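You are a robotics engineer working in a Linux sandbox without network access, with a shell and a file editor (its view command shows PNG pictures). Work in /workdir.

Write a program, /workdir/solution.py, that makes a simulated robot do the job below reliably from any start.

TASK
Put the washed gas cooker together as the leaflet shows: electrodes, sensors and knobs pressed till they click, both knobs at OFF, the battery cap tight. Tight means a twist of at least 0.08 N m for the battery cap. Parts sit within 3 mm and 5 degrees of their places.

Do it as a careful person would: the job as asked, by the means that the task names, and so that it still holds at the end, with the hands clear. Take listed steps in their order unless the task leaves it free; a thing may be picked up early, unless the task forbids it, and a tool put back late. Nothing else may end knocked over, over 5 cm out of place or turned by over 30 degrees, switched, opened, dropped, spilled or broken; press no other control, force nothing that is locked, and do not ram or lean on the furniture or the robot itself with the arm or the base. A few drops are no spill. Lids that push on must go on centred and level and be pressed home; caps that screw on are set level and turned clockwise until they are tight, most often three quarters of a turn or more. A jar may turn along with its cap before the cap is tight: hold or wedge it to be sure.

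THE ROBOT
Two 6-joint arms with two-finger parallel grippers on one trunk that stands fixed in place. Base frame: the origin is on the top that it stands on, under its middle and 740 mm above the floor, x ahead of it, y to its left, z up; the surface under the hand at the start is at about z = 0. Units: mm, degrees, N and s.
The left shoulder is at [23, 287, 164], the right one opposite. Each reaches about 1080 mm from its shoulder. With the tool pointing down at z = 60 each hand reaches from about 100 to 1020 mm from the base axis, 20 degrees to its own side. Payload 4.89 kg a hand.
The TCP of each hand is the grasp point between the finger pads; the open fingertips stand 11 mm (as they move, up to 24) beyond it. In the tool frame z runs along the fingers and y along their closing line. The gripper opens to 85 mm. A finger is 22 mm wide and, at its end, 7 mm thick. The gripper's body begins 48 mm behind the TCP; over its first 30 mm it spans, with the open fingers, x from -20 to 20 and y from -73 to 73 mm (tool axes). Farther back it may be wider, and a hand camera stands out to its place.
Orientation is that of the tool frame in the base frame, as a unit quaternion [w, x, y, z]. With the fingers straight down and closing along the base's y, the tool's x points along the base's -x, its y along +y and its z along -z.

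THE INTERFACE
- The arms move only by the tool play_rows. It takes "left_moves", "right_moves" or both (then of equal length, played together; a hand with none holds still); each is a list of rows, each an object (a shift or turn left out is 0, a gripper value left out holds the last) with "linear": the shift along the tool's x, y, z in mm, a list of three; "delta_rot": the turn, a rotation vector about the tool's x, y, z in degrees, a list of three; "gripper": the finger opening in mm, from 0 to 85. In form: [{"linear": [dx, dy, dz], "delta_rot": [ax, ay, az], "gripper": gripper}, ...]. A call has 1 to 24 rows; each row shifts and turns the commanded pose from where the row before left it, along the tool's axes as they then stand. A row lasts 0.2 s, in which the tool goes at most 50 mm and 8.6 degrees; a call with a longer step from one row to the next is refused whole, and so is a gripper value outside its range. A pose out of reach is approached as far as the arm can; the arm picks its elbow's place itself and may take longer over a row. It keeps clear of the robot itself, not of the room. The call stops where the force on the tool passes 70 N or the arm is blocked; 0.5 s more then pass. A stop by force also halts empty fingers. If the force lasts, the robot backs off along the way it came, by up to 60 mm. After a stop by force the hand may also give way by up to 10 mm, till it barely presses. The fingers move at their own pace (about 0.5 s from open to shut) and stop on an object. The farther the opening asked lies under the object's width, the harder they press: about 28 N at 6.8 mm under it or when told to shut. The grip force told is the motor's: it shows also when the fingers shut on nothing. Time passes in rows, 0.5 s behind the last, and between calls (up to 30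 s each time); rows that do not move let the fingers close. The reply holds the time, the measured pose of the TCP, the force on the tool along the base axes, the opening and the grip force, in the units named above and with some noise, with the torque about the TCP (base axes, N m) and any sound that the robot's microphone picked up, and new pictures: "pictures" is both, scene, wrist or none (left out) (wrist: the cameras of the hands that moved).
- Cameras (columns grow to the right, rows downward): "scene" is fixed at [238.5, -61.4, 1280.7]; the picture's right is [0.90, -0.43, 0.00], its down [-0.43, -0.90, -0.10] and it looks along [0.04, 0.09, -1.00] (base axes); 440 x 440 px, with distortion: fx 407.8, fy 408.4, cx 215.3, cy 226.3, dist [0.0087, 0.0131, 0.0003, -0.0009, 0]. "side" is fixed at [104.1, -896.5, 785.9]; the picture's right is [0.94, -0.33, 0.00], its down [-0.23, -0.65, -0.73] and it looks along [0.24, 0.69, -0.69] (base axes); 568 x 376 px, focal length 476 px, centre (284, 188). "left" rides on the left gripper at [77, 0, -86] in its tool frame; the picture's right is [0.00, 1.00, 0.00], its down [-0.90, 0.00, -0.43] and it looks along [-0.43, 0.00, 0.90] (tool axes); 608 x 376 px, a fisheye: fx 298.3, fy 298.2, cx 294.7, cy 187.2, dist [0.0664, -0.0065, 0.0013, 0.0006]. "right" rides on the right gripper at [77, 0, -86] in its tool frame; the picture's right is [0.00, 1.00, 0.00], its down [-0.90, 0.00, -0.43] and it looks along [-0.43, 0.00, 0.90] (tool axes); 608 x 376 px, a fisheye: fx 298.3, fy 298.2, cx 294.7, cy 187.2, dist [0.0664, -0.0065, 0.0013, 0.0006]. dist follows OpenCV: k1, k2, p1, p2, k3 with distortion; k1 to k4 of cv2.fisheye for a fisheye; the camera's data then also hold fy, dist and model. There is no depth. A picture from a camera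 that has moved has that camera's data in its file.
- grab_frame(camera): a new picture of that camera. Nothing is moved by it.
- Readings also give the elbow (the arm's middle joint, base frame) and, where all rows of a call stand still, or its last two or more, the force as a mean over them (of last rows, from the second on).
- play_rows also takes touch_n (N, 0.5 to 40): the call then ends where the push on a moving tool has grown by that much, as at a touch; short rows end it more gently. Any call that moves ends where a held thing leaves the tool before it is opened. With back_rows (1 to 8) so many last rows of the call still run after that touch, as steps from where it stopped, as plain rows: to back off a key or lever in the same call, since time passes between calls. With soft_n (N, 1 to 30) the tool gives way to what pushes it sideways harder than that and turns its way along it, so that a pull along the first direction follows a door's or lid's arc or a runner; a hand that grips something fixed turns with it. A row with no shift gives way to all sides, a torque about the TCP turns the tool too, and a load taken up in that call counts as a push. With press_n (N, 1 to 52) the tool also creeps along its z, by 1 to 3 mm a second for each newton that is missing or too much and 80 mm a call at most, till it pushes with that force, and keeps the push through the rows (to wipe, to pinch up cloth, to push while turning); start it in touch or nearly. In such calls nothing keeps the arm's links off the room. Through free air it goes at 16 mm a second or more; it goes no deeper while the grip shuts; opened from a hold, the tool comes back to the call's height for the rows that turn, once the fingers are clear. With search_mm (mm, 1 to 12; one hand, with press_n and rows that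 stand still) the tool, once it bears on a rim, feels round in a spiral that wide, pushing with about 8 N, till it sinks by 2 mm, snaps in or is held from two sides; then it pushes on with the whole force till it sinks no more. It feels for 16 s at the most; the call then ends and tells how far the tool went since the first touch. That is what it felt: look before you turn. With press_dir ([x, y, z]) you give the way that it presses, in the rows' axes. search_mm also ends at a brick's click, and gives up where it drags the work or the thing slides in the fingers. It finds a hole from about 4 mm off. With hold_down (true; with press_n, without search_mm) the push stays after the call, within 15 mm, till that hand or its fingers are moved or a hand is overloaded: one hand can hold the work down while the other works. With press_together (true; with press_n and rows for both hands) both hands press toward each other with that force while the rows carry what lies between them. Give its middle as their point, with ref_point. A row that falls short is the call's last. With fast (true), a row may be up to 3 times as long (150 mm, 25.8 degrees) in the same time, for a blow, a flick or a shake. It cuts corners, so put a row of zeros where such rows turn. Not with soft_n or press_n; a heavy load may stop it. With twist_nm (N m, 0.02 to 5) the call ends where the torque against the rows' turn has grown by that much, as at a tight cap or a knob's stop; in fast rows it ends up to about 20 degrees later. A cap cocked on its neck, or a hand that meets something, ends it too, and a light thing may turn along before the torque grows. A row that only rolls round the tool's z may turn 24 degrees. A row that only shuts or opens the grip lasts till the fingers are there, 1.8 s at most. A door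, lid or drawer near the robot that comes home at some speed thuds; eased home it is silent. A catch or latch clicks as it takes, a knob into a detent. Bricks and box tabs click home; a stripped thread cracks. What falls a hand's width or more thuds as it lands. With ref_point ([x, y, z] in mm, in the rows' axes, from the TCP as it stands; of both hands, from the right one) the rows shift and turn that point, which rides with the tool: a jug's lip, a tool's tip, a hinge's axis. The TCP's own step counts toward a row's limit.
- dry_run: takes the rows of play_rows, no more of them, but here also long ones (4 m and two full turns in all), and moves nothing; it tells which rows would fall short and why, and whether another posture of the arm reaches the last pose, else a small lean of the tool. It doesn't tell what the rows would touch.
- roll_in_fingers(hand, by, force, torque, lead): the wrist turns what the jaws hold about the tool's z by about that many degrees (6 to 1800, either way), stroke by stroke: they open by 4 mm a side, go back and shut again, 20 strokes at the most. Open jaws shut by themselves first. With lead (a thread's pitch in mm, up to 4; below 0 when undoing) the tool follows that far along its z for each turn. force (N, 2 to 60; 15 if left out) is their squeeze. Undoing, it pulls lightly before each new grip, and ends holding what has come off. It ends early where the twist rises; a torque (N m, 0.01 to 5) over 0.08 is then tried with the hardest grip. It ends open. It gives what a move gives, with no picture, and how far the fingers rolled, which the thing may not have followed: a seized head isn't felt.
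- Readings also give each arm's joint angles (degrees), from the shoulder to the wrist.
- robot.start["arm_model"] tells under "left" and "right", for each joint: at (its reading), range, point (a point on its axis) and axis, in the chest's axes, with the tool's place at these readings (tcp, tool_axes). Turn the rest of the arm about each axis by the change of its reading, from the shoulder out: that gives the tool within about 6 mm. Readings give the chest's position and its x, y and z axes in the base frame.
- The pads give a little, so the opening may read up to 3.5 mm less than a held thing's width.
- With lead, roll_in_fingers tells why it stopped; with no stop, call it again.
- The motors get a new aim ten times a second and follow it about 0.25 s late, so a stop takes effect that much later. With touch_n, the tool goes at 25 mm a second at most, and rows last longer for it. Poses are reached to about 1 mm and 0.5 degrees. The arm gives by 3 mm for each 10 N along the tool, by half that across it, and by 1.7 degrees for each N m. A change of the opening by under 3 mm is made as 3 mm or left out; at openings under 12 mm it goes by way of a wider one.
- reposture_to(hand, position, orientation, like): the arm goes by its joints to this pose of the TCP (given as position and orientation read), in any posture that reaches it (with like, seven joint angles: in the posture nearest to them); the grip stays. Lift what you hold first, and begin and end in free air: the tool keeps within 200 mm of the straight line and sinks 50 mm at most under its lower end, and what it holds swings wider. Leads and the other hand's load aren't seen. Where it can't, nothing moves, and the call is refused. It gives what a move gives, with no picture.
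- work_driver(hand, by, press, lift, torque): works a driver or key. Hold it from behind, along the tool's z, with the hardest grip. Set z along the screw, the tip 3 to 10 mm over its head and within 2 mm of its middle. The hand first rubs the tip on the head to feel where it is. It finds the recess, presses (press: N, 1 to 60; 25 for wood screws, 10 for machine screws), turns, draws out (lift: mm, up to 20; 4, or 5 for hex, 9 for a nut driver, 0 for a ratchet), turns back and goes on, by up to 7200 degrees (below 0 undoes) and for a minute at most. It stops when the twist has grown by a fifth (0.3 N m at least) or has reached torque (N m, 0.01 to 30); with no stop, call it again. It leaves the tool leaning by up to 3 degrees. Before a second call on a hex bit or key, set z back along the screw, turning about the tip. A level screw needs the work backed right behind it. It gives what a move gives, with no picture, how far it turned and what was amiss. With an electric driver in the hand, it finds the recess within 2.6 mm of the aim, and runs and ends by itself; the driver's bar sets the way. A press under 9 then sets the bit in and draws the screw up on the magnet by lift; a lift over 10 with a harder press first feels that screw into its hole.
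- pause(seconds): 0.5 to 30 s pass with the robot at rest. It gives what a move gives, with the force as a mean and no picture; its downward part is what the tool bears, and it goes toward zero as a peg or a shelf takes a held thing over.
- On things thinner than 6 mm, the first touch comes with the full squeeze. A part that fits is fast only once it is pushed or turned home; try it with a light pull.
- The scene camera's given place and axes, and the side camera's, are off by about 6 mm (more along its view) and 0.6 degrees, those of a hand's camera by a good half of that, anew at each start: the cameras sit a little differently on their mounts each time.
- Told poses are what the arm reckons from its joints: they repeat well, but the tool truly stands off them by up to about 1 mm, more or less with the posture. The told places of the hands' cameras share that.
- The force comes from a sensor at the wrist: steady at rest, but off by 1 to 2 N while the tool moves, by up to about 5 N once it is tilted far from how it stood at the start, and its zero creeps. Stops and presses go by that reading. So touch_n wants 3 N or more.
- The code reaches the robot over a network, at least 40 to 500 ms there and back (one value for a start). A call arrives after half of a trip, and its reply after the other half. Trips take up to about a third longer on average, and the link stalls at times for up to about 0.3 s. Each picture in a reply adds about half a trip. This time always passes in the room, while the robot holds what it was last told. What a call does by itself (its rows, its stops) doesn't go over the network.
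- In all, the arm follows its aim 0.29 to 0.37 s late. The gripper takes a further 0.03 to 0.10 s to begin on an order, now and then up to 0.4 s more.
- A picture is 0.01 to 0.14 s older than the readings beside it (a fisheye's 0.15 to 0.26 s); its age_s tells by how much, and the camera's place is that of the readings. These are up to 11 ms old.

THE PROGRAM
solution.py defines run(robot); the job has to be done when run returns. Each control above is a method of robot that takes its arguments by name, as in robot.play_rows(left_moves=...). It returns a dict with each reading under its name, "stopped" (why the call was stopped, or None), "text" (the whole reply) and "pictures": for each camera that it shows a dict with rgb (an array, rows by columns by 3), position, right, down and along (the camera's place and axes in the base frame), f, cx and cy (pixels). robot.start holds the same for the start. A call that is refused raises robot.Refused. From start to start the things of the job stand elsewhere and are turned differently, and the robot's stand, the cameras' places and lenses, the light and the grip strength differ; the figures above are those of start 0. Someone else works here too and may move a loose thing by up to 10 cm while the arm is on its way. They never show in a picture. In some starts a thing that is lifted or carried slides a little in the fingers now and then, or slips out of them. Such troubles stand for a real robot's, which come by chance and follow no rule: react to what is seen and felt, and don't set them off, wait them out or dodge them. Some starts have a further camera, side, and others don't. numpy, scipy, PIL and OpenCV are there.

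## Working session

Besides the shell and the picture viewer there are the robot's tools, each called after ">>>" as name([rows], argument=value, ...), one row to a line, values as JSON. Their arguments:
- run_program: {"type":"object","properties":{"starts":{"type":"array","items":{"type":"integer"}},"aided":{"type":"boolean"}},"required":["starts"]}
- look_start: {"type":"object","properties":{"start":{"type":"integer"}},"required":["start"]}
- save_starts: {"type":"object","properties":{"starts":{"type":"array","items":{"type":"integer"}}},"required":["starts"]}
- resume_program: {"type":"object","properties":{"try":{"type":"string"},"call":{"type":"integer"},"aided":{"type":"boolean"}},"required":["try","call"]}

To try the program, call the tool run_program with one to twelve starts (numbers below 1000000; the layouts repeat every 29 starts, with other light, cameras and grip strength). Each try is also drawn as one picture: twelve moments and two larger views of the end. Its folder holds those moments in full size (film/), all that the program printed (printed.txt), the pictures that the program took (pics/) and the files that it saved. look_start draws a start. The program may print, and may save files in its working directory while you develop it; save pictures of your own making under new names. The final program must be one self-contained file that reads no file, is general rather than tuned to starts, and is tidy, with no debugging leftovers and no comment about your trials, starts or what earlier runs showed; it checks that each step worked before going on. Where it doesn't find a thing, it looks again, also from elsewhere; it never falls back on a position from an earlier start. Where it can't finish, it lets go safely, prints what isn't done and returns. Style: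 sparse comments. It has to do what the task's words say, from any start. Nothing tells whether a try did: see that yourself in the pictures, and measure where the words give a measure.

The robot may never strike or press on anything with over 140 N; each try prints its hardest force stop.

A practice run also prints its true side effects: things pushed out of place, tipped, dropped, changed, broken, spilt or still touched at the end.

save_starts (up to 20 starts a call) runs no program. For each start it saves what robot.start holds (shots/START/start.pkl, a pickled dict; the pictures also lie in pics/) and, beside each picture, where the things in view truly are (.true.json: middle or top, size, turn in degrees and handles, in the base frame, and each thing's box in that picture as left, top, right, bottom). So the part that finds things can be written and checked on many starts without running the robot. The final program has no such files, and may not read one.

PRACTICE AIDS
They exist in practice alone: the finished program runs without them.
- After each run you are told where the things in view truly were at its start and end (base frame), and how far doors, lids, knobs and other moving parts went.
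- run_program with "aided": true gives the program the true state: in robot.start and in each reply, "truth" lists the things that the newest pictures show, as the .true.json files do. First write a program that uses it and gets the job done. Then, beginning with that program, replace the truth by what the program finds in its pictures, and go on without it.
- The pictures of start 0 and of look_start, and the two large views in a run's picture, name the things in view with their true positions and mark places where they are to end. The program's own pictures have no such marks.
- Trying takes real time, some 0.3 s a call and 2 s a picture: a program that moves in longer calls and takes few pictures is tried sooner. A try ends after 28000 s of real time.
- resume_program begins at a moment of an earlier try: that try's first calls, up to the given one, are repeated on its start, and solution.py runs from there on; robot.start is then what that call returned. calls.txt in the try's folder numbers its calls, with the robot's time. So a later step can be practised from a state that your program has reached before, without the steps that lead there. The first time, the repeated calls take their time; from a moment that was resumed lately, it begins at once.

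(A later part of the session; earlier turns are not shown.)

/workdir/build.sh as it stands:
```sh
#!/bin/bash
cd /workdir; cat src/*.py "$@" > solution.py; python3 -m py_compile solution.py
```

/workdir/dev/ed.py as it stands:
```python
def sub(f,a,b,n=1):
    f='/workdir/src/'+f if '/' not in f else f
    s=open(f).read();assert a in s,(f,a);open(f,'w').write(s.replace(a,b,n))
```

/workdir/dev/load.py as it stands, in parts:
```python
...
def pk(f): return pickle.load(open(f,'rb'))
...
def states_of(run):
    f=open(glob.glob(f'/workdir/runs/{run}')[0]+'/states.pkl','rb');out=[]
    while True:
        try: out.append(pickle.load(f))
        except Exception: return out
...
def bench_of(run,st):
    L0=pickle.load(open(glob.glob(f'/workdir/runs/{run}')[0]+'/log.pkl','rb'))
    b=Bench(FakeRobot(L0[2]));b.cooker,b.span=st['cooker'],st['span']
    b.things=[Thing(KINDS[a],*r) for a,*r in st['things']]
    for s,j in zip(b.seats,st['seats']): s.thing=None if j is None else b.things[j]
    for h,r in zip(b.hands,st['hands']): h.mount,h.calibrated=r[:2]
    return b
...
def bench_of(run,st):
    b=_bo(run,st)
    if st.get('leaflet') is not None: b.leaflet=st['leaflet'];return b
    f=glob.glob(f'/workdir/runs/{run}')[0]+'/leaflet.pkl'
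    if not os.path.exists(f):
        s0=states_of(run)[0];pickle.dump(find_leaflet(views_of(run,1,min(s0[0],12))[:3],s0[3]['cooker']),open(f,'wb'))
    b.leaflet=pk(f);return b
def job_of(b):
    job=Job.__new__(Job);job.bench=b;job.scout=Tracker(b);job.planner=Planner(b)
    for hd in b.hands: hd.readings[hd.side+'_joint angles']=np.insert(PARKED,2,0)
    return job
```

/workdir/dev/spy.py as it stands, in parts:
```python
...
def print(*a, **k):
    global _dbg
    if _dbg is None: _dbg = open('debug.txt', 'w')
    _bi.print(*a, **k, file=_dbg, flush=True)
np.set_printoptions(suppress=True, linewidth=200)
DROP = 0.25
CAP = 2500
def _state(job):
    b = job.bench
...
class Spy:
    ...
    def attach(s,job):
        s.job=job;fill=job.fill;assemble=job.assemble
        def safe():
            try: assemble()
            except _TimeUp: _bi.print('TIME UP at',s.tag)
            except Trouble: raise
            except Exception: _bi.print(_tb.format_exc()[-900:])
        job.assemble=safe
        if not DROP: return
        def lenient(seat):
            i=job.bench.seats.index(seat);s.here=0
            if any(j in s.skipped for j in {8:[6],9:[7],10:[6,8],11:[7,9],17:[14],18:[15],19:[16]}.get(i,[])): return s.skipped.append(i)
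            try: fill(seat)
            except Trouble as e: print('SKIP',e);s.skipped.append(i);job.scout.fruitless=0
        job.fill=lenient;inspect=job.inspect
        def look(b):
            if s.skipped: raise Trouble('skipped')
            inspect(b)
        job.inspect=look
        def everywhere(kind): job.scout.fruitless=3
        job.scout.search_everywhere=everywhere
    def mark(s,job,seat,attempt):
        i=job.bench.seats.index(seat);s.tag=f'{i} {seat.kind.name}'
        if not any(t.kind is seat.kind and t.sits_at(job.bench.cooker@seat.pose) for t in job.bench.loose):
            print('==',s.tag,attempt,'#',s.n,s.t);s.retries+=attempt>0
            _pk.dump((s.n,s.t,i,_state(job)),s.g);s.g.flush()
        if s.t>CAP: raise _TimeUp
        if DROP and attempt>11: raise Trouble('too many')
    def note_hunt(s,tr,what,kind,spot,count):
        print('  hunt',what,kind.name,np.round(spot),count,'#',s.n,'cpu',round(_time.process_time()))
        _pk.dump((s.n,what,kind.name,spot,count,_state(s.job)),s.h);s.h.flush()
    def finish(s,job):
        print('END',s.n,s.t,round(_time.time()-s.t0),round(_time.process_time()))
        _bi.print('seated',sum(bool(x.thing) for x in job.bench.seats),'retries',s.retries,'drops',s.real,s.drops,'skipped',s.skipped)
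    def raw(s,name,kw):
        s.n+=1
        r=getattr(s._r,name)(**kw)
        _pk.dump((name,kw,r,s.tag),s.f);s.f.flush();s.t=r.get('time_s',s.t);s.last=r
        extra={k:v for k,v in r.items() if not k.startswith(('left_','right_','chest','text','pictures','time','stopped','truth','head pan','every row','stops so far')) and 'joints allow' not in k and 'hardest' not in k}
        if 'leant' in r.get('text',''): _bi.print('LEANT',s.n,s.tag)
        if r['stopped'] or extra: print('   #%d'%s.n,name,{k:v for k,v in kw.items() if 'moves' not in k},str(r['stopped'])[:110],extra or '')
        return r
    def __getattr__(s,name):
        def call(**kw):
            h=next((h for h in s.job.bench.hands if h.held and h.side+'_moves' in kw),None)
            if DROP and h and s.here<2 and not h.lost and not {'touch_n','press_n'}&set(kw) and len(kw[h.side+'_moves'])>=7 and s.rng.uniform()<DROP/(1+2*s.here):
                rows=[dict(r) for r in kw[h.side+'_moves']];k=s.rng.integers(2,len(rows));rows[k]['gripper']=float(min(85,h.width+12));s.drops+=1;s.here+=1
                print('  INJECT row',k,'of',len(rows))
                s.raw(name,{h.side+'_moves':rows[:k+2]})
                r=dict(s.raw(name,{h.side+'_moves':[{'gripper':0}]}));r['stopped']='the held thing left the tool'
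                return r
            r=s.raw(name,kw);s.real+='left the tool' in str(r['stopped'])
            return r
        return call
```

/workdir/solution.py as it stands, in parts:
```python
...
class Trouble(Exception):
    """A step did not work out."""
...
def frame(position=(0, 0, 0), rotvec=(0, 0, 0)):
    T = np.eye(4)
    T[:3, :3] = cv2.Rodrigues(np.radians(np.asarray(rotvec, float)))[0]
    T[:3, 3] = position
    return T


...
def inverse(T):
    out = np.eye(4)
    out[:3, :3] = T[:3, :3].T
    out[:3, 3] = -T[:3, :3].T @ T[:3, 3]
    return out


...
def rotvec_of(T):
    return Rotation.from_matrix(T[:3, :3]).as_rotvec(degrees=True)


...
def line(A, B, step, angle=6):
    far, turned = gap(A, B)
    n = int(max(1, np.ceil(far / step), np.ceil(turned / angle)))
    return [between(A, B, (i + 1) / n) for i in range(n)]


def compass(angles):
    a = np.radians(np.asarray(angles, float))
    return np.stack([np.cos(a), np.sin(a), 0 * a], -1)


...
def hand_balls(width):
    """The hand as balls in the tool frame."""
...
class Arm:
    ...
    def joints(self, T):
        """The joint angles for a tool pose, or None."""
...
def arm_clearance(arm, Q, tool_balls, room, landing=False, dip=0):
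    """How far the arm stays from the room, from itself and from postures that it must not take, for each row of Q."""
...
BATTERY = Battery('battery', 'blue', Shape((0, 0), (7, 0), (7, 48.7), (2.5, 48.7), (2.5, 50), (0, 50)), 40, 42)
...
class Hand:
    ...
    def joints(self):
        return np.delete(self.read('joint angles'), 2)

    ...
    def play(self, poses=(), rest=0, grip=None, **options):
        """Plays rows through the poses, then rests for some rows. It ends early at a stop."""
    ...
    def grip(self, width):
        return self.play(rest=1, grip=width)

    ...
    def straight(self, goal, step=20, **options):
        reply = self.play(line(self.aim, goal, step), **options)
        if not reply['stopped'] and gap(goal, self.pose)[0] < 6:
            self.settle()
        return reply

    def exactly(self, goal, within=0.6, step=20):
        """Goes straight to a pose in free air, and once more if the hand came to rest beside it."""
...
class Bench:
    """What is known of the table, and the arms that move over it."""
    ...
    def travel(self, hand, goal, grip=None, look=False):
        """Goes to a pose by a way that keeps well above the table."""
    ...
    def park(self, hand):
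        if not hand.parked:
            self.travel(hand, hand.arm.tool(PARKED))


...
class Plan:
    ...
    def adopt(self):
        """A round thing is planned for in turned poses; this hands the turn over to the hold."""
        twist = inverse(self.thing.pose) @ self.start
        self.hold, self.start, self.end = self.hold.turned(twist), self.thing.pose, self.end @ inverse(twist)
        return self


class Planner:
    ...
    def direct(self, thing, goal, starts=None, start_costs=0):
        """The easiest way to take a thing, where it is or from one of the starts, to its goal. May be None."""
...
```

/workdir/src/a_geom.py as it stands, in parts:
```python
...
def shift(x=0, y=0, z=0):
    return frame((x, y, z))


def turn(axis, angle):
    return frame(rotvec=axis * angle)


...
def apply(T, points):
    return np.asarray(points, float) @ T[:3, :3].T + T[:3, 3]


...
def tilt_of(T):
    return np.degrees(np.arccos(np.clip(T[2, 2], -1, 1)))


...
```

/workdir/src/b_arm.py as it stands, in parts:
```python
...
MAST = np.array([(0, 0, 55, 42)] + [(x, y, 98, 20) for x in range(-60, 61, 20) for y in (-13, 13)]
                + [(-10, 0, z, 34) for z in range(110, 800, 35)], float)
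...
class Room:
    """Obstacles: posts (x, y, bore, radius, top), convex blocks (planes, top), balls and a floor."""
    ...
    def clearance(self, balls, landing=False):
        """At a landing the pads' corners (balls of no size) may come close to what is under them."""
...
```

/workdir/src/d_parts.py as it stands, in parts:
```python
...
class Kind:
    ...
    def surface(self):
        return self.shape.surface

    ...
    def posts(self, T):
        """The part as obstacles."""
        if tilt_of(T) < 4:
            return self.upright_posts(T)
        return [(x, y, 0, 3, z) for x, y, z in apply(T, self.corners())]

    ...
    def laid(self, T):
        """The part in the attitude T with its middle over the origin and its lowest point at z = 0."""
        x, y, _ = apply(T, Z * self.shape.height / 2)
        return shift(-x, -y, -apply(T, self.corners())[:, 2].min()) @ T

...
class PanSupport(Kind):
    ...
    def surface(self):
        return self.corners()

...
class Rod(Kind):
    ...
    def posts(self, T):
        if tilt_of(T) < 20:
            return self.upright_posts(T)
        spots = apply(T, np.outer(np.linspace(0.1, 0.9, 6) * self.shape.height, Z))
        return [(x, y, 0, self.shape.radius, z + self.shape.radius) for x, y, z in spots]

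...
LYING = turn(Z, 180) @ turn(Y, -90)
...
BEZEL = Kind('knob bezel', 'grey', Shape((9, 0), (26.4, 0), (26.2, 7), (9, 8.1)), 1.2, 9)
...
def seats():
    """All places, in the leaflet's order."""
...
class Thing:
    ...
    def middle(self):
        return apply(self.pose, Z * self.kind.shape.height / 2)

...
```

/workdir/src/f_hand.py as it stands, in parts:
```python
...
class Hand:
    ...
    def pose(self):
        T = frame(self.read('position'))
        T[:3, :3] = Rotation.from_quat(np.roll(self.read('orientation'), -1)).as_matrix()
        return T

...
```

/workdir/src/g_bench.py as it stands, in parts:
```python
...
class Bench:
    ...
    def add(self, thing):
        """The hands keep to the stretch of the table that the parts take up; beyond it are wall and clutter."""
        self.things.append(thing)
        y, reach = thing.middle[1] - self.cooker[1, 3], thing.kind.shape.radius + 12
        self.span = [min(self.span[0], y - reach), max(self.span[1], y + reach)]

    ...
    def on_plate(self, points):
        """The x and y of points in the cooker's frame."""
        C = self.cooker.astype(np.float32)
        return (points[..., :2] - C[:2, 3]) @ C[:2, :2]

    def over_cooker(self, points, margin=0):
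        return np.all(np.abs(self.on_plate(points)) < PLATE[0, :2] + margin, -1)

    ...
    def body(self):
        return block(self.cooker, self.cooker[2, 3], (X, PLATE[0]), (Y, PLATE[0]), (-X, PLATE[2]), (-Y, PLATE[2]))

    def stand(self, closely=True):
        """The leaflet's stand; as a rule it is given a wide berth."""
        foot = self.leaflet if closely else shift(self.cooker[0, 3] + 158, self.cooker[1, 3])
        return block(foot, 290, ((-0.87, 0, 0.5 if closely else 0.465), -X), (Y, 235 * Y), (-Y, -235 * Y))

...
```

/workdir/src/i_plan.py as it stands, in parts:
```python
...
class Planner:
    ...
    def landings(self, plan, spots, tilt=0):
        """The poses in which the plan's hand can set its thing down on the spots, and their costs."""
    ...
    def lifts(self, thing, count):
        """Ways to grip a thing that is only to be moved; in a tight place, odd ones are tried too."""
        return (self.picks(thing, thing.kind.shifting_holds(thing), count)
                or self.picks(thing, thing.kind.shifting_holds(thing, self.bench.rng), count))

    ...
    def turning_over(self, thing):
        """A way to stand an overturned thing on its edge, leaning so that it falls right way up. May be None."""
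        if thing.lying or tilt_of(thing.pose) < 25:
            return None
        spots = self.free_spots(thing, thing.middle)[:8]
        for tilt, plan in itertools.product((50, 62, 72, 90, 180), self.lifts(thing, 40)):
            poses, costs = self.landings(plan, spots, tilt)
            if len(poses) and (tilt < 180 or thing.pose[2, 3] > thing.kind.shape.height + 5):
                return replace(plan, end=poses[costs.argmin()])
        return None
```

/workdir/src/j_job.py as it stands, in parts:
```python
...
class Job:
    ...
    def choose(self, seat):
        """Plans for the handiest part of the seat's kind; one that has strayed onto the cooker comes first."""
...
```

```bash
cd /workdir && python3 - <<'E'
import sys; sys.path.insert(0,'dev')
from ed import sub
sub('i_plan.py','if thing.lying or tilt_of(thing.pose) < 25:','if thing.lying or not thing.perched:')
E
cat > dev/t80.py <<'E'
import sys,time; sys.path.insert(0,'/workdir/dev')
from load import *
import builtins
np.set_printoptions(suppress=True,precision=2)
rng=np.random.default_rng(int(sys.argv[1]))
runs=['025_start141','025_start120','025_start122','025_start118']
for i in range(int(sys.argv[2])):
    run=runs[i%4];idx=rng.choice([0,2,6,7,8,9,10,11,14,16,17,19]);st=[s for s in states_of(run) if s[2]<=idx][-1][3]
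    b=bench_of(run,st);job=job_of(b);seat=b.seats[idx];k=seat.kind;seat.thing=None
    b.things=[t for t in b.things if t.kind is not k or t.seated]
    room=Room(b.posts(),[b.body(),b.stand()],MAST,0);best=None;y=rng.uniform(-190,190)
    flip=rng.uniform()<.3 and not isinstance(k,Rod)
    for j in range(400):
        A=turn(Z,rng.uniform(0,360))@LYING if isinstance(k,Rod) else turn(Z,rng.normal(0,15))@turn(Y,-rng.choice([0,rng.uniform(0,60)])+180*flip)
        T=shift(*apply(b.cooker,(rng.uniform(130,195),y,0))[:2])@k.laid(A);P=apply(T,k.surface())
        if room.clearance(np.column_stack([P,0*P[:,0]])[:,None]).min()>-1:
            if best is None or apply(T,Z*k.shape.height/2)[2]<Thing(k,best).middle[2]-.1: best=T
    if best is None: continue
    t=Thing(k,best);b.add(t);job.scout.seek_again=lambda *a,**k:None;t0=time.time();res='NONE'
    _p=builtins.print;builtins.print=lambda *a,**k:None
    for _ in range(3):
        try: p=job.choose(seat);res=('direct' if p.direct else 'shift',round(p.cost),round(job.planner.margin,1),p.thing is t);break
        except Trouble as e: pass
    builtins.print=_p
    print(run[-3:],k.name,b.on_plate(t.middle).round(),'gap',round(b.leaflet[0,3]-b.cooker[0,3]-130),'tilt',round(tilt_of(best)),res,round(time.time()-t0),flush=True)
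E
export OMP_NUM_THREADS=1 OPENBLAS_NUM_THREADS=1; (timeout 500 python3 dev/t80.py 1 16 > /tmp/o1 2>&1 &) ; timeout 500 python3 dev/t80.py 2 16; sleep 5; cat /tmp/o1
```

```text
141 gas knob [149. -77.] gap 41 tilt 0 ('shift', 74, 0.1, True) 112
120 small burner head [157. 133.] gap 46 tilt 0 ('shift', 47, 0.8, True) 6
122 small burner cap [ 154. -106.] gap 36 tilt 23 ('shift', 56, 0.8, True) 39
118 small burner head [158. -20.] gap 37 tilt 137 ('shift', 23, 0.8, True) 48
141 large burner head [158. 170.] gap 41 tilt 23 ('shift', 51, 0.8, True) 8
120 knob bezel [157. 155.] gap 46 tilt 171 NONE 158
122 battery [140.  -1.] gap 36 tilt 90 ('shift', 90, -0.6, True) 102
141 small flame ring [155. 171.] gap 41 tilt 180 NONE 45
120 battery cap [159.  19.] gap 46 tilt 0 ('direct', 19, 0.8, True) 0
122 gas knob [ 153. -178.] gap 36 tilt 134 ('shift', 25, 0.8, True) 45
118 small burner cap [ 149. -125.] gap 37 tilt 155 NONE 113
141 flame sensor [161. -35.] gap 41 tilt 90 ('shift', 65, 0.8, True) 6
120 battery cap [ 157. -111.] gap 46 tilt 0 ('shift', 69, 0.1, True) 107
122 small flame ring [152. 167.] gap 36 tilt 13 ('shift', 77, 0.8, True) 38
118 large burner head [158.  24.] gap 37 tilt 37 ('shift', 47, 0.8, True) 4
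141 large flame ring [158.  85.] gap 41 tilt 27 ('shift', 54, 0.8, True) 24
120 battery [157.  56.] gap 46 tilt 90 ('shift', 44, 0.8, True) 7
122 small burner head [ 154. -130.] gap 36 tilt 147 ('shift', 54, 0.1, True) 74
```

```bash
cd /workdir && pkill -f t80; python3 - <<'E'
import sys; sys.path.insert(0,'dev')
from ed import sub
sub('i_plan.py','''        for tilt, plan in itertools.product((50, 62, 72, 90, 180), self.lifts(thing, 40)):
            poses, costs = self.landings(plan, spots, tilt)
            if len(poses) and (tilt < 180 or thing.pose[2, 3] > thing.kind.shape.height + 5):
''','''        cramped = self.bench.over_cooker(thing.middle, 45) or thing.pose[2, 3] > thing.kind.shape.height + 5
        for tilt, plan in itertools.product((50, 62, 72, 90, 180)[:5 if cramped else 4], self.lifts(thing, 40)):
            poses, costs = self.landings(plan, spots, tilt)
            if len(poses):
''')
E
cat > dev/prof1.py <<'E'
import sys,time,cProfile,pstats; sys.path.insert(0,'/workdir/dev')
from load import *
run='025_start141';st,T=pk(f'/tmp/behind_{run}.pkl')
b=bench_of(run,st);job=job_of(b);t=Thing(BEZEL,T);b.add(t)
cProfile.run('job.choose(b.seats[14])','/tmp/p');pstats.Stats('/tmp/p').sort_stats('cumtime').print_stats(18)
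E
python3 dev/prof1.py | cut -c1-150
```

```text
  plan shift right [596.  62.  15.] tilt 26 12.8 53 55 [  13. -174.  -30.] 39.9 [527. 256.  20.] 50
Sun Dec 27 01:27:06 2026    /tmp/p

         28613381 function calls (28613372 primitive calls) in 102.493 seconds

   Ordered by: cumulative time
   List reduced from 269 to 18 due to restriction <18>

   ncalls  tottime  percall  cumtime  percall filename:lineno(function)
        1    0.000    0.000  102.494  102.494 {built-in method builtins.exec}
        1    0.000    0.000  102.494  102.494 <string>:1(<module>)
        1    0.000    0.000  102.494  102.494 /workdir/src/j_job.py:92(choose)
        2    0.000    0.000  102.243   51.121 /workdir/src/i_plan.py:123(lifts)
     2337    0.761    0.000  102.205    0.044 /workdir/src/i_plan.py:36(ease)
        4    0.089    0.022  102.149   25.537 /workdir/src/i_plan.py:111(picks)
     2337    0.237    0.000   77.413    0.033 /workdir/src/b_arm.py:155(arm_clearance)
     4676   48.508    0.010   70.403    0.015 /workdir/src/b_arm.py:129(clearance)
        2    0.000    0.000   51.774   25.887 /workdir/src/j_job.py:104(<genexpr>)
        1    0.000    0.000   51.774   51.774 /workdir/src/i_plan.py:128(by_way_of_table)
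        1    0.000    0.000   50.718   50.718 /workdir/src/i_plan.py:154(turning_over)
   175225    6.142    0.000   14.206    0.000 /workdir/src/b_arm.py:70(joints)
    11687    9.559    0.001   11.261    0.001 /workdir/src/b_arm.py:110(ball_gap)
  1746934    7.993    0.000    7.993    0.000 {method 'reduce' of 'numpy.ufunc' objects}
   480944    7.593    0.000    7.593    0.000 /workdir/src/b_arm.py:117(solid_gap)
     2339    0.078    0.000    7.015    0.003 /workdir/src/g_bench.py:79(room)
     4676    0.851    0.000    5.213    0.001 /workdir/src/b_arm.py:92(balls)
```

```bash
cd /workdir && ls dev | grep -v '^t[0-9]'; grep -l -i resume dev/*
```

```text
base0.py
body.pkl
brief.sh
calls.py
e1.py
e2.py
e3.py
e4.py
e5.py
e6.py
e7.py
ed.py
exp_common.py
geo.py
heval.py
hpic.py
hset.py
hshow.py
inhand.py
known0.py
load.py
m_body.py
m_parts.py
m_parts2.py
mkdata.py
mkhunts.py
mounts0.pkl
pics.py
prof1.py
selfhits.pkl
show.sh
spy.py
story.py
sv.py
t_fk.py
```

```bash
cd /workdir && python3 - <<'E'
import sys; sys.path.insert(0,'dev')
from ed import sub
f='/workdir/dev/spy.py'
sub(f,'DROP = 0.25\nCAP = 2500','DROP = 0\nSCEN = 1\nCAP = 3000')
sub(f,'''        if not DROP: return
''','''        if SCEN: s.scenarios(job)
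        if not DROP and not SCEN: return
''')
sub(f,'''            except Trouble as e: print('SKIP',e);s.skipped.append(i);job.scout.fruitless=0
''','''            except Trouble as e: print('SKIP',e);s.skipped.append(i);job.scout.fruitless=0
            if SCEN and i==s.popat: s.popat=-1;s.pop(job)
        Bench.empty_seats=property(lambda b:[x for i,x in enumerate(b.seats) if not x.thing and i not in s.skipped])
''')
sub(f,'''        def everywhere(kind): job.scout.fruitless=3
        job.scout.search_everywhere=everywhere
''','''        def everywhere(kind): job.scout.fruitless=3
        job.scout.search_everywhere=everywhere
    def scenarios(s,job):
        b,rng,put,lower=job.bench,s.rng,job.put,job.lower
        todo={4:'ring',5:'ring',16:'table'};s.popat=rng.choice([5,9,13]);s.tube=rng.uniform()<.4
        for i in rng.choice([6,7,8,9,10,11,14,15,17,19],2,replace=False): todo[int(i)]='gap'
        def release(h,what):
            print('  INJECT',what);s.drops+=1
            h.grip(min(85,h.width+12));h.grip(0);raise Trouble('injected')
        def put2(seat):
            i=b.seats.index(seat);what=todo.pop(i,None);h=job.plan.hand
            for _ in range(12 if what else 0):
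                E=job.plan.end.copy()
                if what=='ring': E[:3,3]+=compass(rng.uniform(0,360))*rng.uniform(12,32)+Z*45
                if what=='gap': E[:3,3]=apply(b.cooker,(rng.uniform(150,170),rng.uniform(-180,180),rng.uniform(30,50)))
                if what=='table': E=shift(*apply(b.cooker,(rng.uniform(-260,-200),rng.uniform(-100,100),10)))@turn(X,40)@frame(rotvec=rotvec_of(E))
                P=E@inverse(h.in_hand);q=h.arm.joints(P)
                if q is not None and arm_clearance(h.arm,q[None],np.vstack([hand_balls(85),h.load]),b.room(h,h.held))[0]>6:
                    b.travel(h,P);release(h,what)
            return put(seat)
        def lower2(goal):
            h=job.plan.hand
            if s.tube and h.held.kind is BATTERY:
                s.tube=False;h.exactly(shift(z=46)@goal@inverse(h.in_hand),step=10);h.play(line(h.aim,shift(z=30)@goal@inverse(h.in_hand),4),touch_n=4);release(h,'tube')
            return lower(goal)
        job.put,job.lower=put2,lower2
    def pop(s,job):
        b=job.bench;seat=b.seats[s.rng.integers(4)];t=seat.thing;plan=t and job.planner.direct(t,t.pose)
        if not plan: return print('  INJECT pop impossible')
        job.plan=p=plan.adopt();h=p.hand;b.park(h.other);G=t.pose@p.hold.pose;out=s.rng.uniform()<.5
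        b.travel(h,G@shift(z=-p.hold.back),p.hold.opening);h.straight(G,6);h.grip(0)
        h.straight(shift(z=45 if out else 7)@G,3)
        if out: h.straight(shift(*compass(s.rng.uniform(0,360))*30)@h.aim)
        h.grip(p.hold.opening);h.straight(h.aim@shift(z=-50));print('  INJECT pop',b.seats.index(seat),'out' if out else 'in place',h.popped)
''')
sub(f,"if DROP and attempt>11","if (DROP or SCEN) and attempt>11")
E
./build.sh dev/spy.py && python3 -m pyflakes solution.py 2>/dev/null | head; cat dev/story.py
```

```text
import sys,re,glob
def vec(l,i=0): return re.findall(r'\[([^\[\]]*)\]',l)[i].split()
def iv(l,i=0): return ','.join(str(round(float(a))) for a in vec(l,i))
for run in sys.argv[1:]:
  for d in sorted(glob.glob('/workdir/runs/'+run),key=lambda s:int(s.split('start')[1])):
    print('#####',d.split('/')[-1]);rows=[];first=False
    for l in open(d+'/debug.txt'):
        l=l.rstrip()
        if l.startswith('=='):
            m=l.split('#');rows.append([m[0].split()[1],m[0].split()[-2][:5],m[1].split()[0],[]]);continue
        if not rows:
            if l.startswith('  missing') and '[]' not in l: print(l)
            continue
        o=rows[-1][3]
        if l.startswith('  plan'): o.append(l.split()[1][0].upper()+l.split()[2][0]+('/t'+l.split('tilt')[1].split()[0] if l.split('tilt')[1].split()[0] not in('0','90') else '')+('>'+l.split()[-1] if l.split()[-1] not in('0','90') else ''))
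        elif l.startswith('  look'):
            m=l.split(']')[2].split()[0]
            if m=='None' or float(m)<.42: o.append('look'+m)
        elif l.startswith('  INJECT'): o.append('INJ')
        elif 'left the tool' in l: o.append('DROP')
        elif 'passes' in l or 'blocked' in l: o.append('STOP')
        elif l.startswith('  hunt'): first=True;o.append('ex' if 'examine' in l else 'COMB');comb='comb' in l.split()[1]
        elif l.startswith('  fallen?') and first and not comb: first=False;o[-1]+='('+iv(l)+' t'+l.split('tilt')[1].split()[0]+' '+l.split('tilt')[1].split()[1]+')'
        elif l.startswith('  missing'): o.append('srch'+('' if '[]' in l else '!'))
        elif l.startswith('  pressed'):
            if abs(float(vec(l)[2]))>3 and l.endswith('False') and rows[-1][0]!='19': o.append('pr'+vec(l)[2])
        elif l.startswith('  searched'): o.append('sp'+vec(l)[2])
        elif l.startswith('  seen at'): o.append('seen'+l.split()[-1])
        elif l.startswith('  pushed'): o.append('push'+l[-5:].strip()[0])
        elif l.startswith('  seated'): o.append('ok' if float(l.split()[-2])>.42 else 'ok?'+l.split()[-2])
        elif l.startswith('  set down'): o.append('sd')
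        elif l.startswith('  COOKER'): o.append('CM')
        elif l.startswith('SKIP'): o.append('SKIP')
        elif not l.startswith((' ','END')): o.append('<'+l.split(': ')[-1].replace('there is ','').replace('it slipped out of the fingers','slip').replace('no room to grip it','room').replace('was stopped on its way','stop').replace('the left arm ','').replace('the right arm ','')[:22]+'>')
    last=None;out=[]
    for i,k,n,o in rows:
        if i!=last: out.append([f'{i} {k} #{n}:'])
        t=' '.join(o);t=re.sub(r'(INJ|DROP) <(stop|slip)>',r'\1',t)
        out[-1].append(t);last=i
    for o in out:
        t=' | '.join(o[1:])
        if not re.fullmatch(r'((S[lr] sd|[DS][lr]) \| )*D[lr] ok',t): print(o[0],t[:420])
```

>>> run_program(starts=[145,147,151,155,160,163,167,172])

```text
start 145: the program ran to its end; ended at 3057 s after 841 calls; force stops 0; side effects: none; picture: runs/026_start145/film.png
truly, at the start (base frame, mm): gas cooker body middle [455.0, 11.0, 43.0], turned -91.0 degrees; large spill ring middle [190.0, 294.0, 8.0], turned 101.0 degrees; large burner head middle [272.0, -484.0, 10.0], turned 13.0 degrees; large flame ring middle [40.0, 190.0, 6.0], turned -7.0 degrees; large burner cap middle [525.0, -531.0, 7.0], turned -2.0 degrees; pan support middle [500.0, 354.0, 30.0], turned -168.0 degrees; knob bezel middle [140.0, -5.0, 4.0], turned -41.0 degrees; small spill ring middle [362.0, -334.0, 8.0], turned -120.0 degrees; small burner head middle [307.0, 471.0, 10.0], turned 83.0 degrees; small flame ring middle [193.0, -415.0, 6.0], turned -15.0 degrees; small burner cap middle [450.0, 529.0, 7.0], turned -156.0 degrees; pan support middle [580.0, -330.0, 30.0], turned 13.0 degrees; knob bezel middle [242.0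, -214.0, 4.0], turned 176.0 degrees; ignition battery middle [244.0, 0.0, 29.0], turned -90.0 degrees; white spark electrode middle [257.0, 154.0, 5.0], turned 135.0 degrees; copper flame sensor middle [289.0, -122.0, 5.0], turned -90.0 degrees
truly, at the end (base frame, mm): gas cooker body middle [455.0, 11.0, 43.0], turned -91.0 degrees; large spill ring middle [488.0, 114.0, 70.0], turned 23.0 degrees; large burner head middle [488.0, 113.0, 78.0], turned 105.0 degrees; large flame ring middle [488.0, 113.0, 89.0], turned 52.0 degrees; large burner cap middle [488.0, 113.0, 96.0], turned 68.0 degrees; pan support middle [487.0, 113.0, 92.0], turned 179.0 degrees; knob bezel middle [365.0, 115.0, 66.0], turned -27.0 degrees; small spill ring middle [484.0, -93.0, 70.0], turned -50.0 degrees; small burner head middle [485.0, -93.0, 78.0], turned 126.0 degrees; small flame ring middle [485.0, -93.0, 89.0], turned 148.0 degrees; small burner cap middle [486.0, -93.0, 96.0], turned -99.0 degrees; pan support middle [485.0, -92.0, 92.0], turned 89.0 degrees; knob bezel middle [362.0, -91.0, 66.0], turned -95.0 degrees; ignition battery middle [149.0, 31.0, 7.0], turned 150.0 degrees; copper flame sensor middle [515.0, 85.0, 86.0], turned -88.0 degrees; gas knob middle [163.0, 174.0, 12.0], turned -22.0 degrees
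TIME UP at 16 battery
seated 16 retries 16 drops 3 5 skipped []

start 147: the program ran to its end; ended at 2671 s after 697 calls; force stops 1, the hardest at 70 N; side effects: none; picture: runs/026_start147/film.png
truly, at the start (base frame, mm): gas cooker body middle [457.0, 194.0, 43.0], turned -88.0 degrees; large spill ring middle [207.0, 515.0, 8.0], turned -172.0 degrees; large burner head middle [404.0, -369.0, 10.0], turned -92.0 degrees; large flame ring middle [335.0, 664.0, 6.0], turned -38.0 degrees; large burner cap middle [427.0, -223.0, 7.0], turned -4.0 degrees; pan support middle [563.0, 522.0, 30.0], turned -77.0 degrees; knob bezel middle [139.0, 139.0, 4.0], turned 27.0 degrees; small spill ring middle [138.0, -191.0, 8.0], turned -28.0 degrees; small burner head middle [238.0, 733.0, 10.0], turned -121.0 degrees; small flame ring middle [159.0, -56.0, 6.0], turned -105.0 degrees; small burner cap middle [368.0, 541.0, 7.0], turned 46.0 degrees; pan support middle [580.0, -131.0, 30.0], turned -97.0 degrees; knob bezel middle [264.0, -310.0, 4.0], turned 175.0 degrees; ignition battery middle [219.0, 318.0, 25.0], turned -161.0 degrees; white spark electrode middle [180.0, 297.0, 5.0], turned 78.0 degrees; copper flame sensor middle [141.0, 247.0, 5.0], turned -8.0 degrees
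truly, at the end (base frame, mm): gas cooker body middle [457.0, 194.0, 43.0], turned -88.0 degrees; large spill ring middle [485.0, 297.0, 70.0], turned 25.0 degrees; large burner head middle [485.0, 298.0, 78.0], turned 75.0 degrees; large flame ring middle [486.0, 298.0, 89.0], turned -112.0 degrees; large burner cap middle [486.0, 298.0, 96.0], turned 98.0 degrees; pan support middle [485.0, 298.0, 92.0], turned -88.0 degrees; knob bezel middle [363.0, 294.0, 66.0], turned 75.0 degrees; small spill ring middle [492.0, 91.0, 70.0], turned -114.0 degrees; small burner head middle [491.0, 92.0, 78.0], turned 167.0 degrees; small flame ring middle [491.0, 91.0, 89.0], turned -43.0 degrees; small burner cap middle [600.0, 246.0, 7.0], turned 178.0 degrees; pan support middle [492.0, 92.0, 92.0], turned -89.0 degrees; knob bezel middle [369.0, 88.0, 66.0], turned -78.0 degrees; ignition battery middle [366.0, 191.0, 57.0], turned 64.0 degrees; white spark electrode middle [511.0, 325.0, 86.0], turned 169.0 degrees; copper flame sensor middle [515.0, 70.0, 86.0], turned -89.0 degrees
seated 19 retries 13 drops 0 5 skipped [11]

start 151: the program ran to its end; ended at 1986 s after 445 calls; force stops 0; side effects: none; picture: runs/026_start151/film.png
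truly, at the start (base frame, mm): gas cooker body middle [446.0, -100.0, 43.0], turned -90.0 degrees; large spill ring middle [117.0, 145.0, 8.0], turned -111.0 degrees; large burner head middle [420.0, -678.0, 10.0], turned -2.0 degrees; large flame ring middle [448.0, 415.0, 6.0], turned -70.0 degrees; large burner cap middle [428.0, -580.0, 7.0], turned 72.0 degrees; pan support middle [568.0, 251.0, 30.0], turned -115.0 degrees; knob bezel middle [290.0, 253.0, 4.0], turned 117.0 degrees; small spill ring middle [235.0, -484.0, 8.0], turned 140.0 degrees; small burner head middle [161.0, 313.0, 10.0], turned 75.0 degrees; small flame ring middle [133.0, -619.0, 6.0], turned -7.0 degrees; small burner cap middle [416.0, 202.0, 7.0], turned 93.0 degrees; pan support middle [615.0, -470.0, 30.0], turned 158.0 degrees; knob bezel middle [393.0, -467.0, 4.0], turned 166.0 degrees; ignition battery middle [192.0, -146.0, 25.0], turned 174.0 degrees; white spark electrode middle [109.0, -68.0, 5.0], turned -65.0 degrees; copper flame sensor middle [95.0, -135.0, 5.0], turned 144.0 degrees
truly, at the end (base frame, mm): gas cooker body middle [446.0, -100.0, 43.0], turned -90.0 degrees; large spill ring middle [476.0, 4.0, 70.0], turned 147.0 degrees; large burner head middle [477.0, 4.0, 78.0], turned 73.0 degrees; large flame ring middle [478.0, 3.0, 89.0], turned 5.0 degrees; large burner cap middle [478.0, 3.0, 96.0], turned 117.0 degrees; pan support middle [477.0, -204.0, 92.0], turned -180.0 degrees; knob bezel middle [354.0, 4.0, 66.0], turned 102.0 degrees; small spill ring middle [478.0, -203.0, 70.0], turned -102.0 degrees; small burner head middle [478.0, -203.0, 78.0], turned -75.0 degrees; small flame ring middle [477.0, -203.0, 89.0], turned 68.0 degrees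; small burner cap middle [478.0, -203.0, 96.0], turned 47.0 degrees; pan support middle [477.0, 2.0, 92.0], turned -180.0 degrees; knob bezel middle [591.0, -208.0, 17.0], turned -113.0 degrees; ignition battery middle [130.0, 139.0, 7.0], turned -59.0 degrees; gas knob middle [354.0, 3.0, 83.0], turned -90.0 degrees; copper flame sensor middle [504.0, -24.0, 86.0], turned 66.0 degrees
LEANT 419 16 battery
LEANT 420 16 battery
LEANT 421 16 battery
LEANT 422 16 battery
LEANT 423 16 battery
LEANT 424 16 battery
LEANT 425 17 gas knob
seated 16 retries 30 drops 0 4 skipped [15, 16, 18, 19]

start 155: the program ran to its end; ended at 2363 s after 681 calls; force stops 0; side effects: none; picture: runs/026_start155/film.png
truly, at the start (base frame, mm): gas cooker body middle [456.0, -105.0, 43.0], turned -92.0 degrees; large spill ring middle [119.0, 238.0, 8.0], turned -87.0 degrees; large burner head middle [308.0, -619.0, 10.0], turned -112.0 degrees; large flame ring middle [260.0, 103.0, 6.0], turned 0.0 degrees; large burner cap middle [556.0, -586.0, 7.0], turned 91.0 degrees; pan support middle [576.0, 257.0, 30.0], turned 179.0 degrees; knob bezel middle [172.0, -166.0, 4.0], turned 169.0 degrees; small spill ring middle [322.0, -398.0, 8.0], turned -85.0 degrees; small burner head middle [237.0, 285.0, 10.0], turned -173.0 degrees; small flame ring middle [199.0, -494.0, 6.0], turned 5.0 degrees; small burner cap middle [424.0, 206.0, 7.0], turned 22.0 degrees; pan support middle [535.0, -427.0, 30.0], turned -94.0 degrees; knob bezel middle [116.0, -84.0, 4.0], turned 30.0 degrees; ignition battery middle [290.0, -133.0, 25.0], turned -35.0 degrees; white spark electrode middle [195.0, -91.0, 5.0], turned -173.0 degrees; copper flame sensor middle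 [266.0, -221.0, 5.0], turned 117.0 degrees
truly, at the end (base frame, mm): gas cooker body middle [456.0, -105.0, 43.0], turned -92.0 degrees; large spill ring middle [491.0, -3.0, 70.0], turned 75.0 degrees; large burner head middle [490.0, -3.0, 78.0], turned -12.0 degrees; large flame ring middle [490.0, -3.0, 89.0], turned -159.0 degrees; large burner cap middle [491.0, -3.0, 96.0], turned 132.0 degrees; pan support middle [485.0, -208.0, 92.0], turned 89.0 degrees; knob bezel middle [362.0, -205.0, 66.0], turned 132.0 degrees; small spill ring middle [485.0, -208.0, 70.0], turned -54.0 degrees; small burner head middle [485.0, -209.0, 78.0], turned 66.0 degrees; small flame ring middle [485.0, -209.0, 89.0], turned 48.0 degrees; small burner cap middle [486.0, -209.0, 96.0], turned -10.0 degrees; pan support middle [490.0, -3.0, 92.0], turned -92.0 degrees; knob bezel middle [368.0, 1.0, 66.0], turned -3.0 degrees; ignition battery middle [364.0, -103.0, 57.0], turned 60.0 degrees; white spark electrode middle [507.0, -187.0, 86.0], turned -13.0 degrees; copper flame sensor middle [178.0, -284.0, 5.0], turned -145.0 degrees
seated 19 retries 18 drops 1 6 skipped [1]

start 160: the program ran to its end; ended at 3079 s after 944 calls; force stops 0; side effects: none; picture: runs/026_start160/film.png
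truly, at the start (base frame, mm): gas cooker body middle [446.0, -100.0, 43.0], turned -90.0 degrees; large spill ring middle [384.0, 224.0, 8.0], turned -81.0 degrees; large burner head middle [95.0, -228.0, 10.0], turned -123.0 degrees; large flame ring middle [235.0, 374.0, 6.0], turned 135.0 degrees; large burner cap middle [538.0, -585.0, 7.0], turned -91.0 degrees; pan support middle [599.0, 243.0, 30.0], turned -97.0 degrees; knob bezel middle [132.0, -59.0, 4.0], turned 144.0 degrees; small spill ring middle [280.0, -603.0, 8.0], turned 12.0 degrees; small burner head middle [108.0, 229.0, 10.0], turned 28.0 degrees; small flame ring middle [234.0, -476.0, 6.0], turned 16.0 degrees; small burner cap middle [448.0, 391.0, 7.0], turned 127.0 degrees; pan support middle [426.0, -416.0, 30.0], turned -98.0 degrees; knob bezel middle [206.0, -373.0, 4.0], turned -103.0 degrees; ignition battery middle [281.0, -46.0, 25.0], turned -172.0 degrees; white spark electrode middle [172.0, 20.0, 5.0], turned -103.0 degrees; copper flame sensor middle [156.0, -127.0, 5.0], turned -136.0 degrees
truly, at the end (base frame, mm): gas cooker body middle [446.0, -100.0, 43.0], turned -90.0 degrees; large spill ring middle [477.0, 3.0, 70.0], turned -98.0 degrees; large burner head middle [478.0, 3.0, 78.0], turned -169.0 degrees; large flame ring middle [478.0, 3.0, 89.0], turned 166.0 degrees; large burner cap middle [478.0, 3.0, 96.0], turned -61.0 degrees; pan support middle [478.0, -204.0, 92.0], turned 180.0 degrees; knob bezel middle [355.0, 4.0, 66.0], turned 174.0 degrees; small spill ring middle [478.0, -203.0, 70.0], turned 62.0 degrees; small burner head middle [478.0, -203.0, 78.0], turned -122.0 degrees; small flame ring middle [478.0, -203.0, 89.0], turned 46.0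 degrees; small burner cap middle [479.0, -203.0, 96.0], turned 66.0 degrees; pan support middle [478.0, 3.0, 92.0], turned -90.0 degrees; knob bezel middle [354.0, -203.0, 66.0], turned 17.0 degrees; ignition battery middle [355.0, -99.0, 57.0], turned -142.0 degrees; white spark electrode middle [500.0, -180.0, 86.0], turned 80.0 degrees; copper flame sensor middle [505.0, -24.0, 86.0], turned 63.0 degrees
TIME UP at 19 battery cap
seated 19 retries 8 drops 0 3 skipped []

start 163: the program ran to its end; ended at 3366 s after 787 calls; force stops 0; side effects: none; picture: runs/026_start163/film.png
truly, at the start (base frame, mm): gas cooker body middle [461.0, 219.0, 43.0], turned -89.0 degrees; large spill ring middle [331.0, 556.0, 8.0], turned -95.0 degrees; large burner head middle [159.0, -168.0, 10.0], turned 49.0 degrees; large flame ring middle [251.0, 739.0, 6.0], turned -125.0 degrees; large burner cap middle [316.0, -321.0, 7.0], turned -62.0 degrees; pan support middle [578.0, 567.0, 30.0], turned -72.0 degrees; knob bezel middle [115.0, 151.0, 4.0], turned -95.0 degrees; small spill ring middle [385.0, -190.0, 8.0], turned 15.0 degrees; small burner head middle [168.0, 645.0, 10.0], turned 92.0 degrees; small flame ring middle [158.0, -28.0, 6.0], turned -175.0 degrees; small burner cap middle [366.0, 666.0, 7.0], turned -86.0 degrees; pan support middle [599.0, -183.0, 30.0], turned 89.0 degrees; knob bezel middle [258.0, -205.0, 4.0], turned -167.0 degrees; ignition battery middle [178.0, 167.0, 25.0], turned -73.0 degrees; white spark electrode middle [264.0, 339.0, 5.0], turned -24.0 degrees; copper flame sensor middle [280.0, 124.0, 5.0], turned -117.0 degrees
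truly, at the end (base frame, mm): gas cooker body middle [461.0, 219.0, 43.0], turned -89.0 degrees; large spill ring middle [489.0, 322.0, 70.0], turned -175.0 degrees; large burner head middle [489.0, 323.0, 78.0], turned 140.0 degrees; large flame ring middle [490.0, 324.0, 89.0], turned 161.0 degrees; large burner cap middle [490.0, 324.0, 96.0], turned -140.0 degrees; pan support middle [491.0, 323.0, 92.0], turned -89.0 degrees; knob bezel middle [367.0, 320.0, 66.0], turned -64.0 degrees; small spill ring middle [494.0, 116.0, 70.0], turned -7.0 degrees; small burner head middle [494.0, 117.0, 78.0], turned 2.0 degrees; small flame ring middle [494.0, 117.0, 89.0], turned -115.0 degrees; small burner cap middle [495.0, 117.0, 96.0], turned -145.0 degrees; pan support middle [494.0, 117.0, 92.0], turned 91.0 degrees; knob bezel middle [371.0, 114.0, 66.0], turned -106.0 degrees; ignition battery middle [368.0, 218.0, 57.0], turned -153.0 degrees; copper flame sensor middle [516.0, 95.0, 86.0], turned -62.0 degrees; gas knob middle [367.0, 321.0, 83.0], turned -89.0 degrees
TIME UP at 18 gas knob
seated 18 retries 18 drops 0 5 skipped []

start 167: the program ran to its end; ended at 3087 s after 886 calls; force stops 0; side effects: none; picture: runs/026_start167/film.png
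truly, at the start (base frame, mm): gas cooker body middle [460.0, -117.0, 43.0], turned -90.0 degrees; large spill ring middle [161.0, 210.0, 8.0], turned 127.0 degrees; large burner head middle [298.0, -562.0, 10.0], turned 55.0 degrees; large flame ring middle [387.0, 413.0, 6.0], turned -141.0 degrees; large burner cap middle [501.0, -463.0, 7.0], turned -116.0 degrees; pan support middle [582.0, 238.0, 30.0], turned -91.0 degrees; knob bezel middle [131.0, 25.0, 4.0], turned 121.0 degrees; small spill ring middle [263.0, -434.0, 8.0], turned -160.0 degrees; small burner head middle [399.0, 272.0, 10.0], turned 119.0 degrees; small flame ring middle [159.0, -554.0, 6.0], turned 60.0 degrees; small burner cap middle [562.0, 413.0, 7.0], turned -6.0 degrees; pan support middle [677.0, -462.0, 30.0], turned 44.0 degrees; knob bezel middle [110.0, -193.0, 4.0], turned -60.0 degrees; ignition battery middle [149.0, -69.0, 25.0], turned 113.0 degrees; white spark electrode middle [277.0, -7.0, 5.0], turned 74.0 degrees; copper flame sensor middle [286.0, -108.0, 5.0], turned -120.0 degrees
truly, at the end (base frame, mm): gas cooker body middle [460.0, -117.0, 43.0], turned -90.0 degrees; large spill ring middle [492.0, -14.0, 70.0], turned 103.0 degrees; large burner head middle [492.0, -14.0, 78.0], turned -129.0 degrees; large flame ring middle [492.0, -14.0, 89.0], turned 158.0 degrees; large burner cap middle [493.0, -14.0, 96.0], turned -86.0 degrees; pan support middle [491.0, -219.0, 92.0], turned -91.0 degrees; knob bezel middle [368.0, -219.0, 66.0], turned 76.0 degrees; small spill ring middle [491.0, -219.0, 70.0], turned 131.0 degrees; small burner head middle [491.0, -219.0, 78.0], turned 58.0 degrees; small burner cap middle [491.0, -219.0, 96.0], turned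 -50.0 degrees; pan support middle [492.0, -14.0, 92.0], turned 90.0 degrees; knob bezel middle [370.0, -13.0, 66.0], turned -75.0 degrees; ignition battery middle [369.0, -116.0, 57.0], turned 83.0 degrees; white spark electrode middle [513.0, -198.0, 86.0], turned 78.0 degrees; gas knob middle [601.0, -245.0, 20.0], turned -127.0 degrees; battery cap middle [263.0, -307.0, 13.0], turned 109.0 degrees
TIME UP at 17 gas knob
seated 17 retries 15 drops 0 4 skipped []

start 172: the program ran to its end; ended at 3115 s after 633 calls; force stops 0; side effects: none; picture: runs/026_start172/film.png
truly, at the start (base frame, mm): gas cooker body middle [449.0, 213.0, 43.0], turned -91.0 degrees; large spill ring middle [377.0, 529.0, 8.0], turned -75.0 degrees; large burner head middle [141.0, -259.0, 10.0], turned -140.0 degrees; large flame ring middle [295.0, 715.0, 6.0], turned 51.0 degrees; large burner cap middle [402.0, -232.0, 7.0], turned 69.0 degrees; pan support middle [601.0, 628.0, 30.0], turned -94.0 degrees; knob bezel middle [120.0, 534.0, 4.0], turned -163.0 degrees; small spill ring middle [323.0, -100.0, 8.0], turned -72.0 degrees; small burner head middle [54.0, 237.0, 10.0], turned -118.0 degrees; small flame ring middle [303.0, -339.0, 6.0], turned 88.0 degrees; small burner cap middle [468.0, 680.0, 7.0], turned 11.0 degrees; pan support middle [569.0, -110.0, 30.0], turned 173.0 degrees; knob bezel middle [197.0, -151.0, 4.0], turned -136.0 degrees; ignition battery middle [275.0, 278.0, 25.0], turned -58.0 degrees; white spark electrode middle [213.0, 325.0, 5.0], turned -74.0 degrees; copper flame sensor middle [169.0, 171.0, 5.0], turned 75.0 degrees
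truly, at the end (base frame, mm): gas cooker body middle [449.0, 213.0, 43.0], turned -91.0 degrees; large spill ring middle [481.0, 315.0, 70.0], turned -157.0 degrees; large burner head middle [597.0, 121.0, 10.0], turned -8.0 degrees; large flame ring middle [295.0, 715.0, 6.0], turned 51.0 degrees; large burner cap middle [402.0, -232.0, 7.0], turned 69.0 degrees; pan support middle [482.0, 316.0, 92.0], turned -92.0 degrees; knob bezel middle [359.0, 318.0, 66.0], turned 0.0 degrees; small spill ring middle [479.0, 110.0, 70.0], turned -46.0 degrees; small burner head middle [478.0, 110.0, 78.0], turned -29.0 degrees; small flame ring middle [479.0, 110.0, 89.0], turned 104.0 degrees; small burner cap middle [479.0, 110.0, 96.0], turned -20.0 degrees; pan support middle [478.0, 110.0, 92.0], turned 179.0 degrees; knob bezel middle [597.0, 220.0, 4.0], turned -81.0 degrees; ignition battery middle [275.0, 278.0, 25.0], turned -58.0 degrees; white spark electrode middle [509.0, 342.0, 86.0], turned 86.0 degrees; copper flame sensor middle [508.0, 288.0, 86.0], turned 80.0 degrees
TIME UP at 15 knob bezel
seated 12 retries 11 drops 0 4 skipped [6, 8, 10]
```

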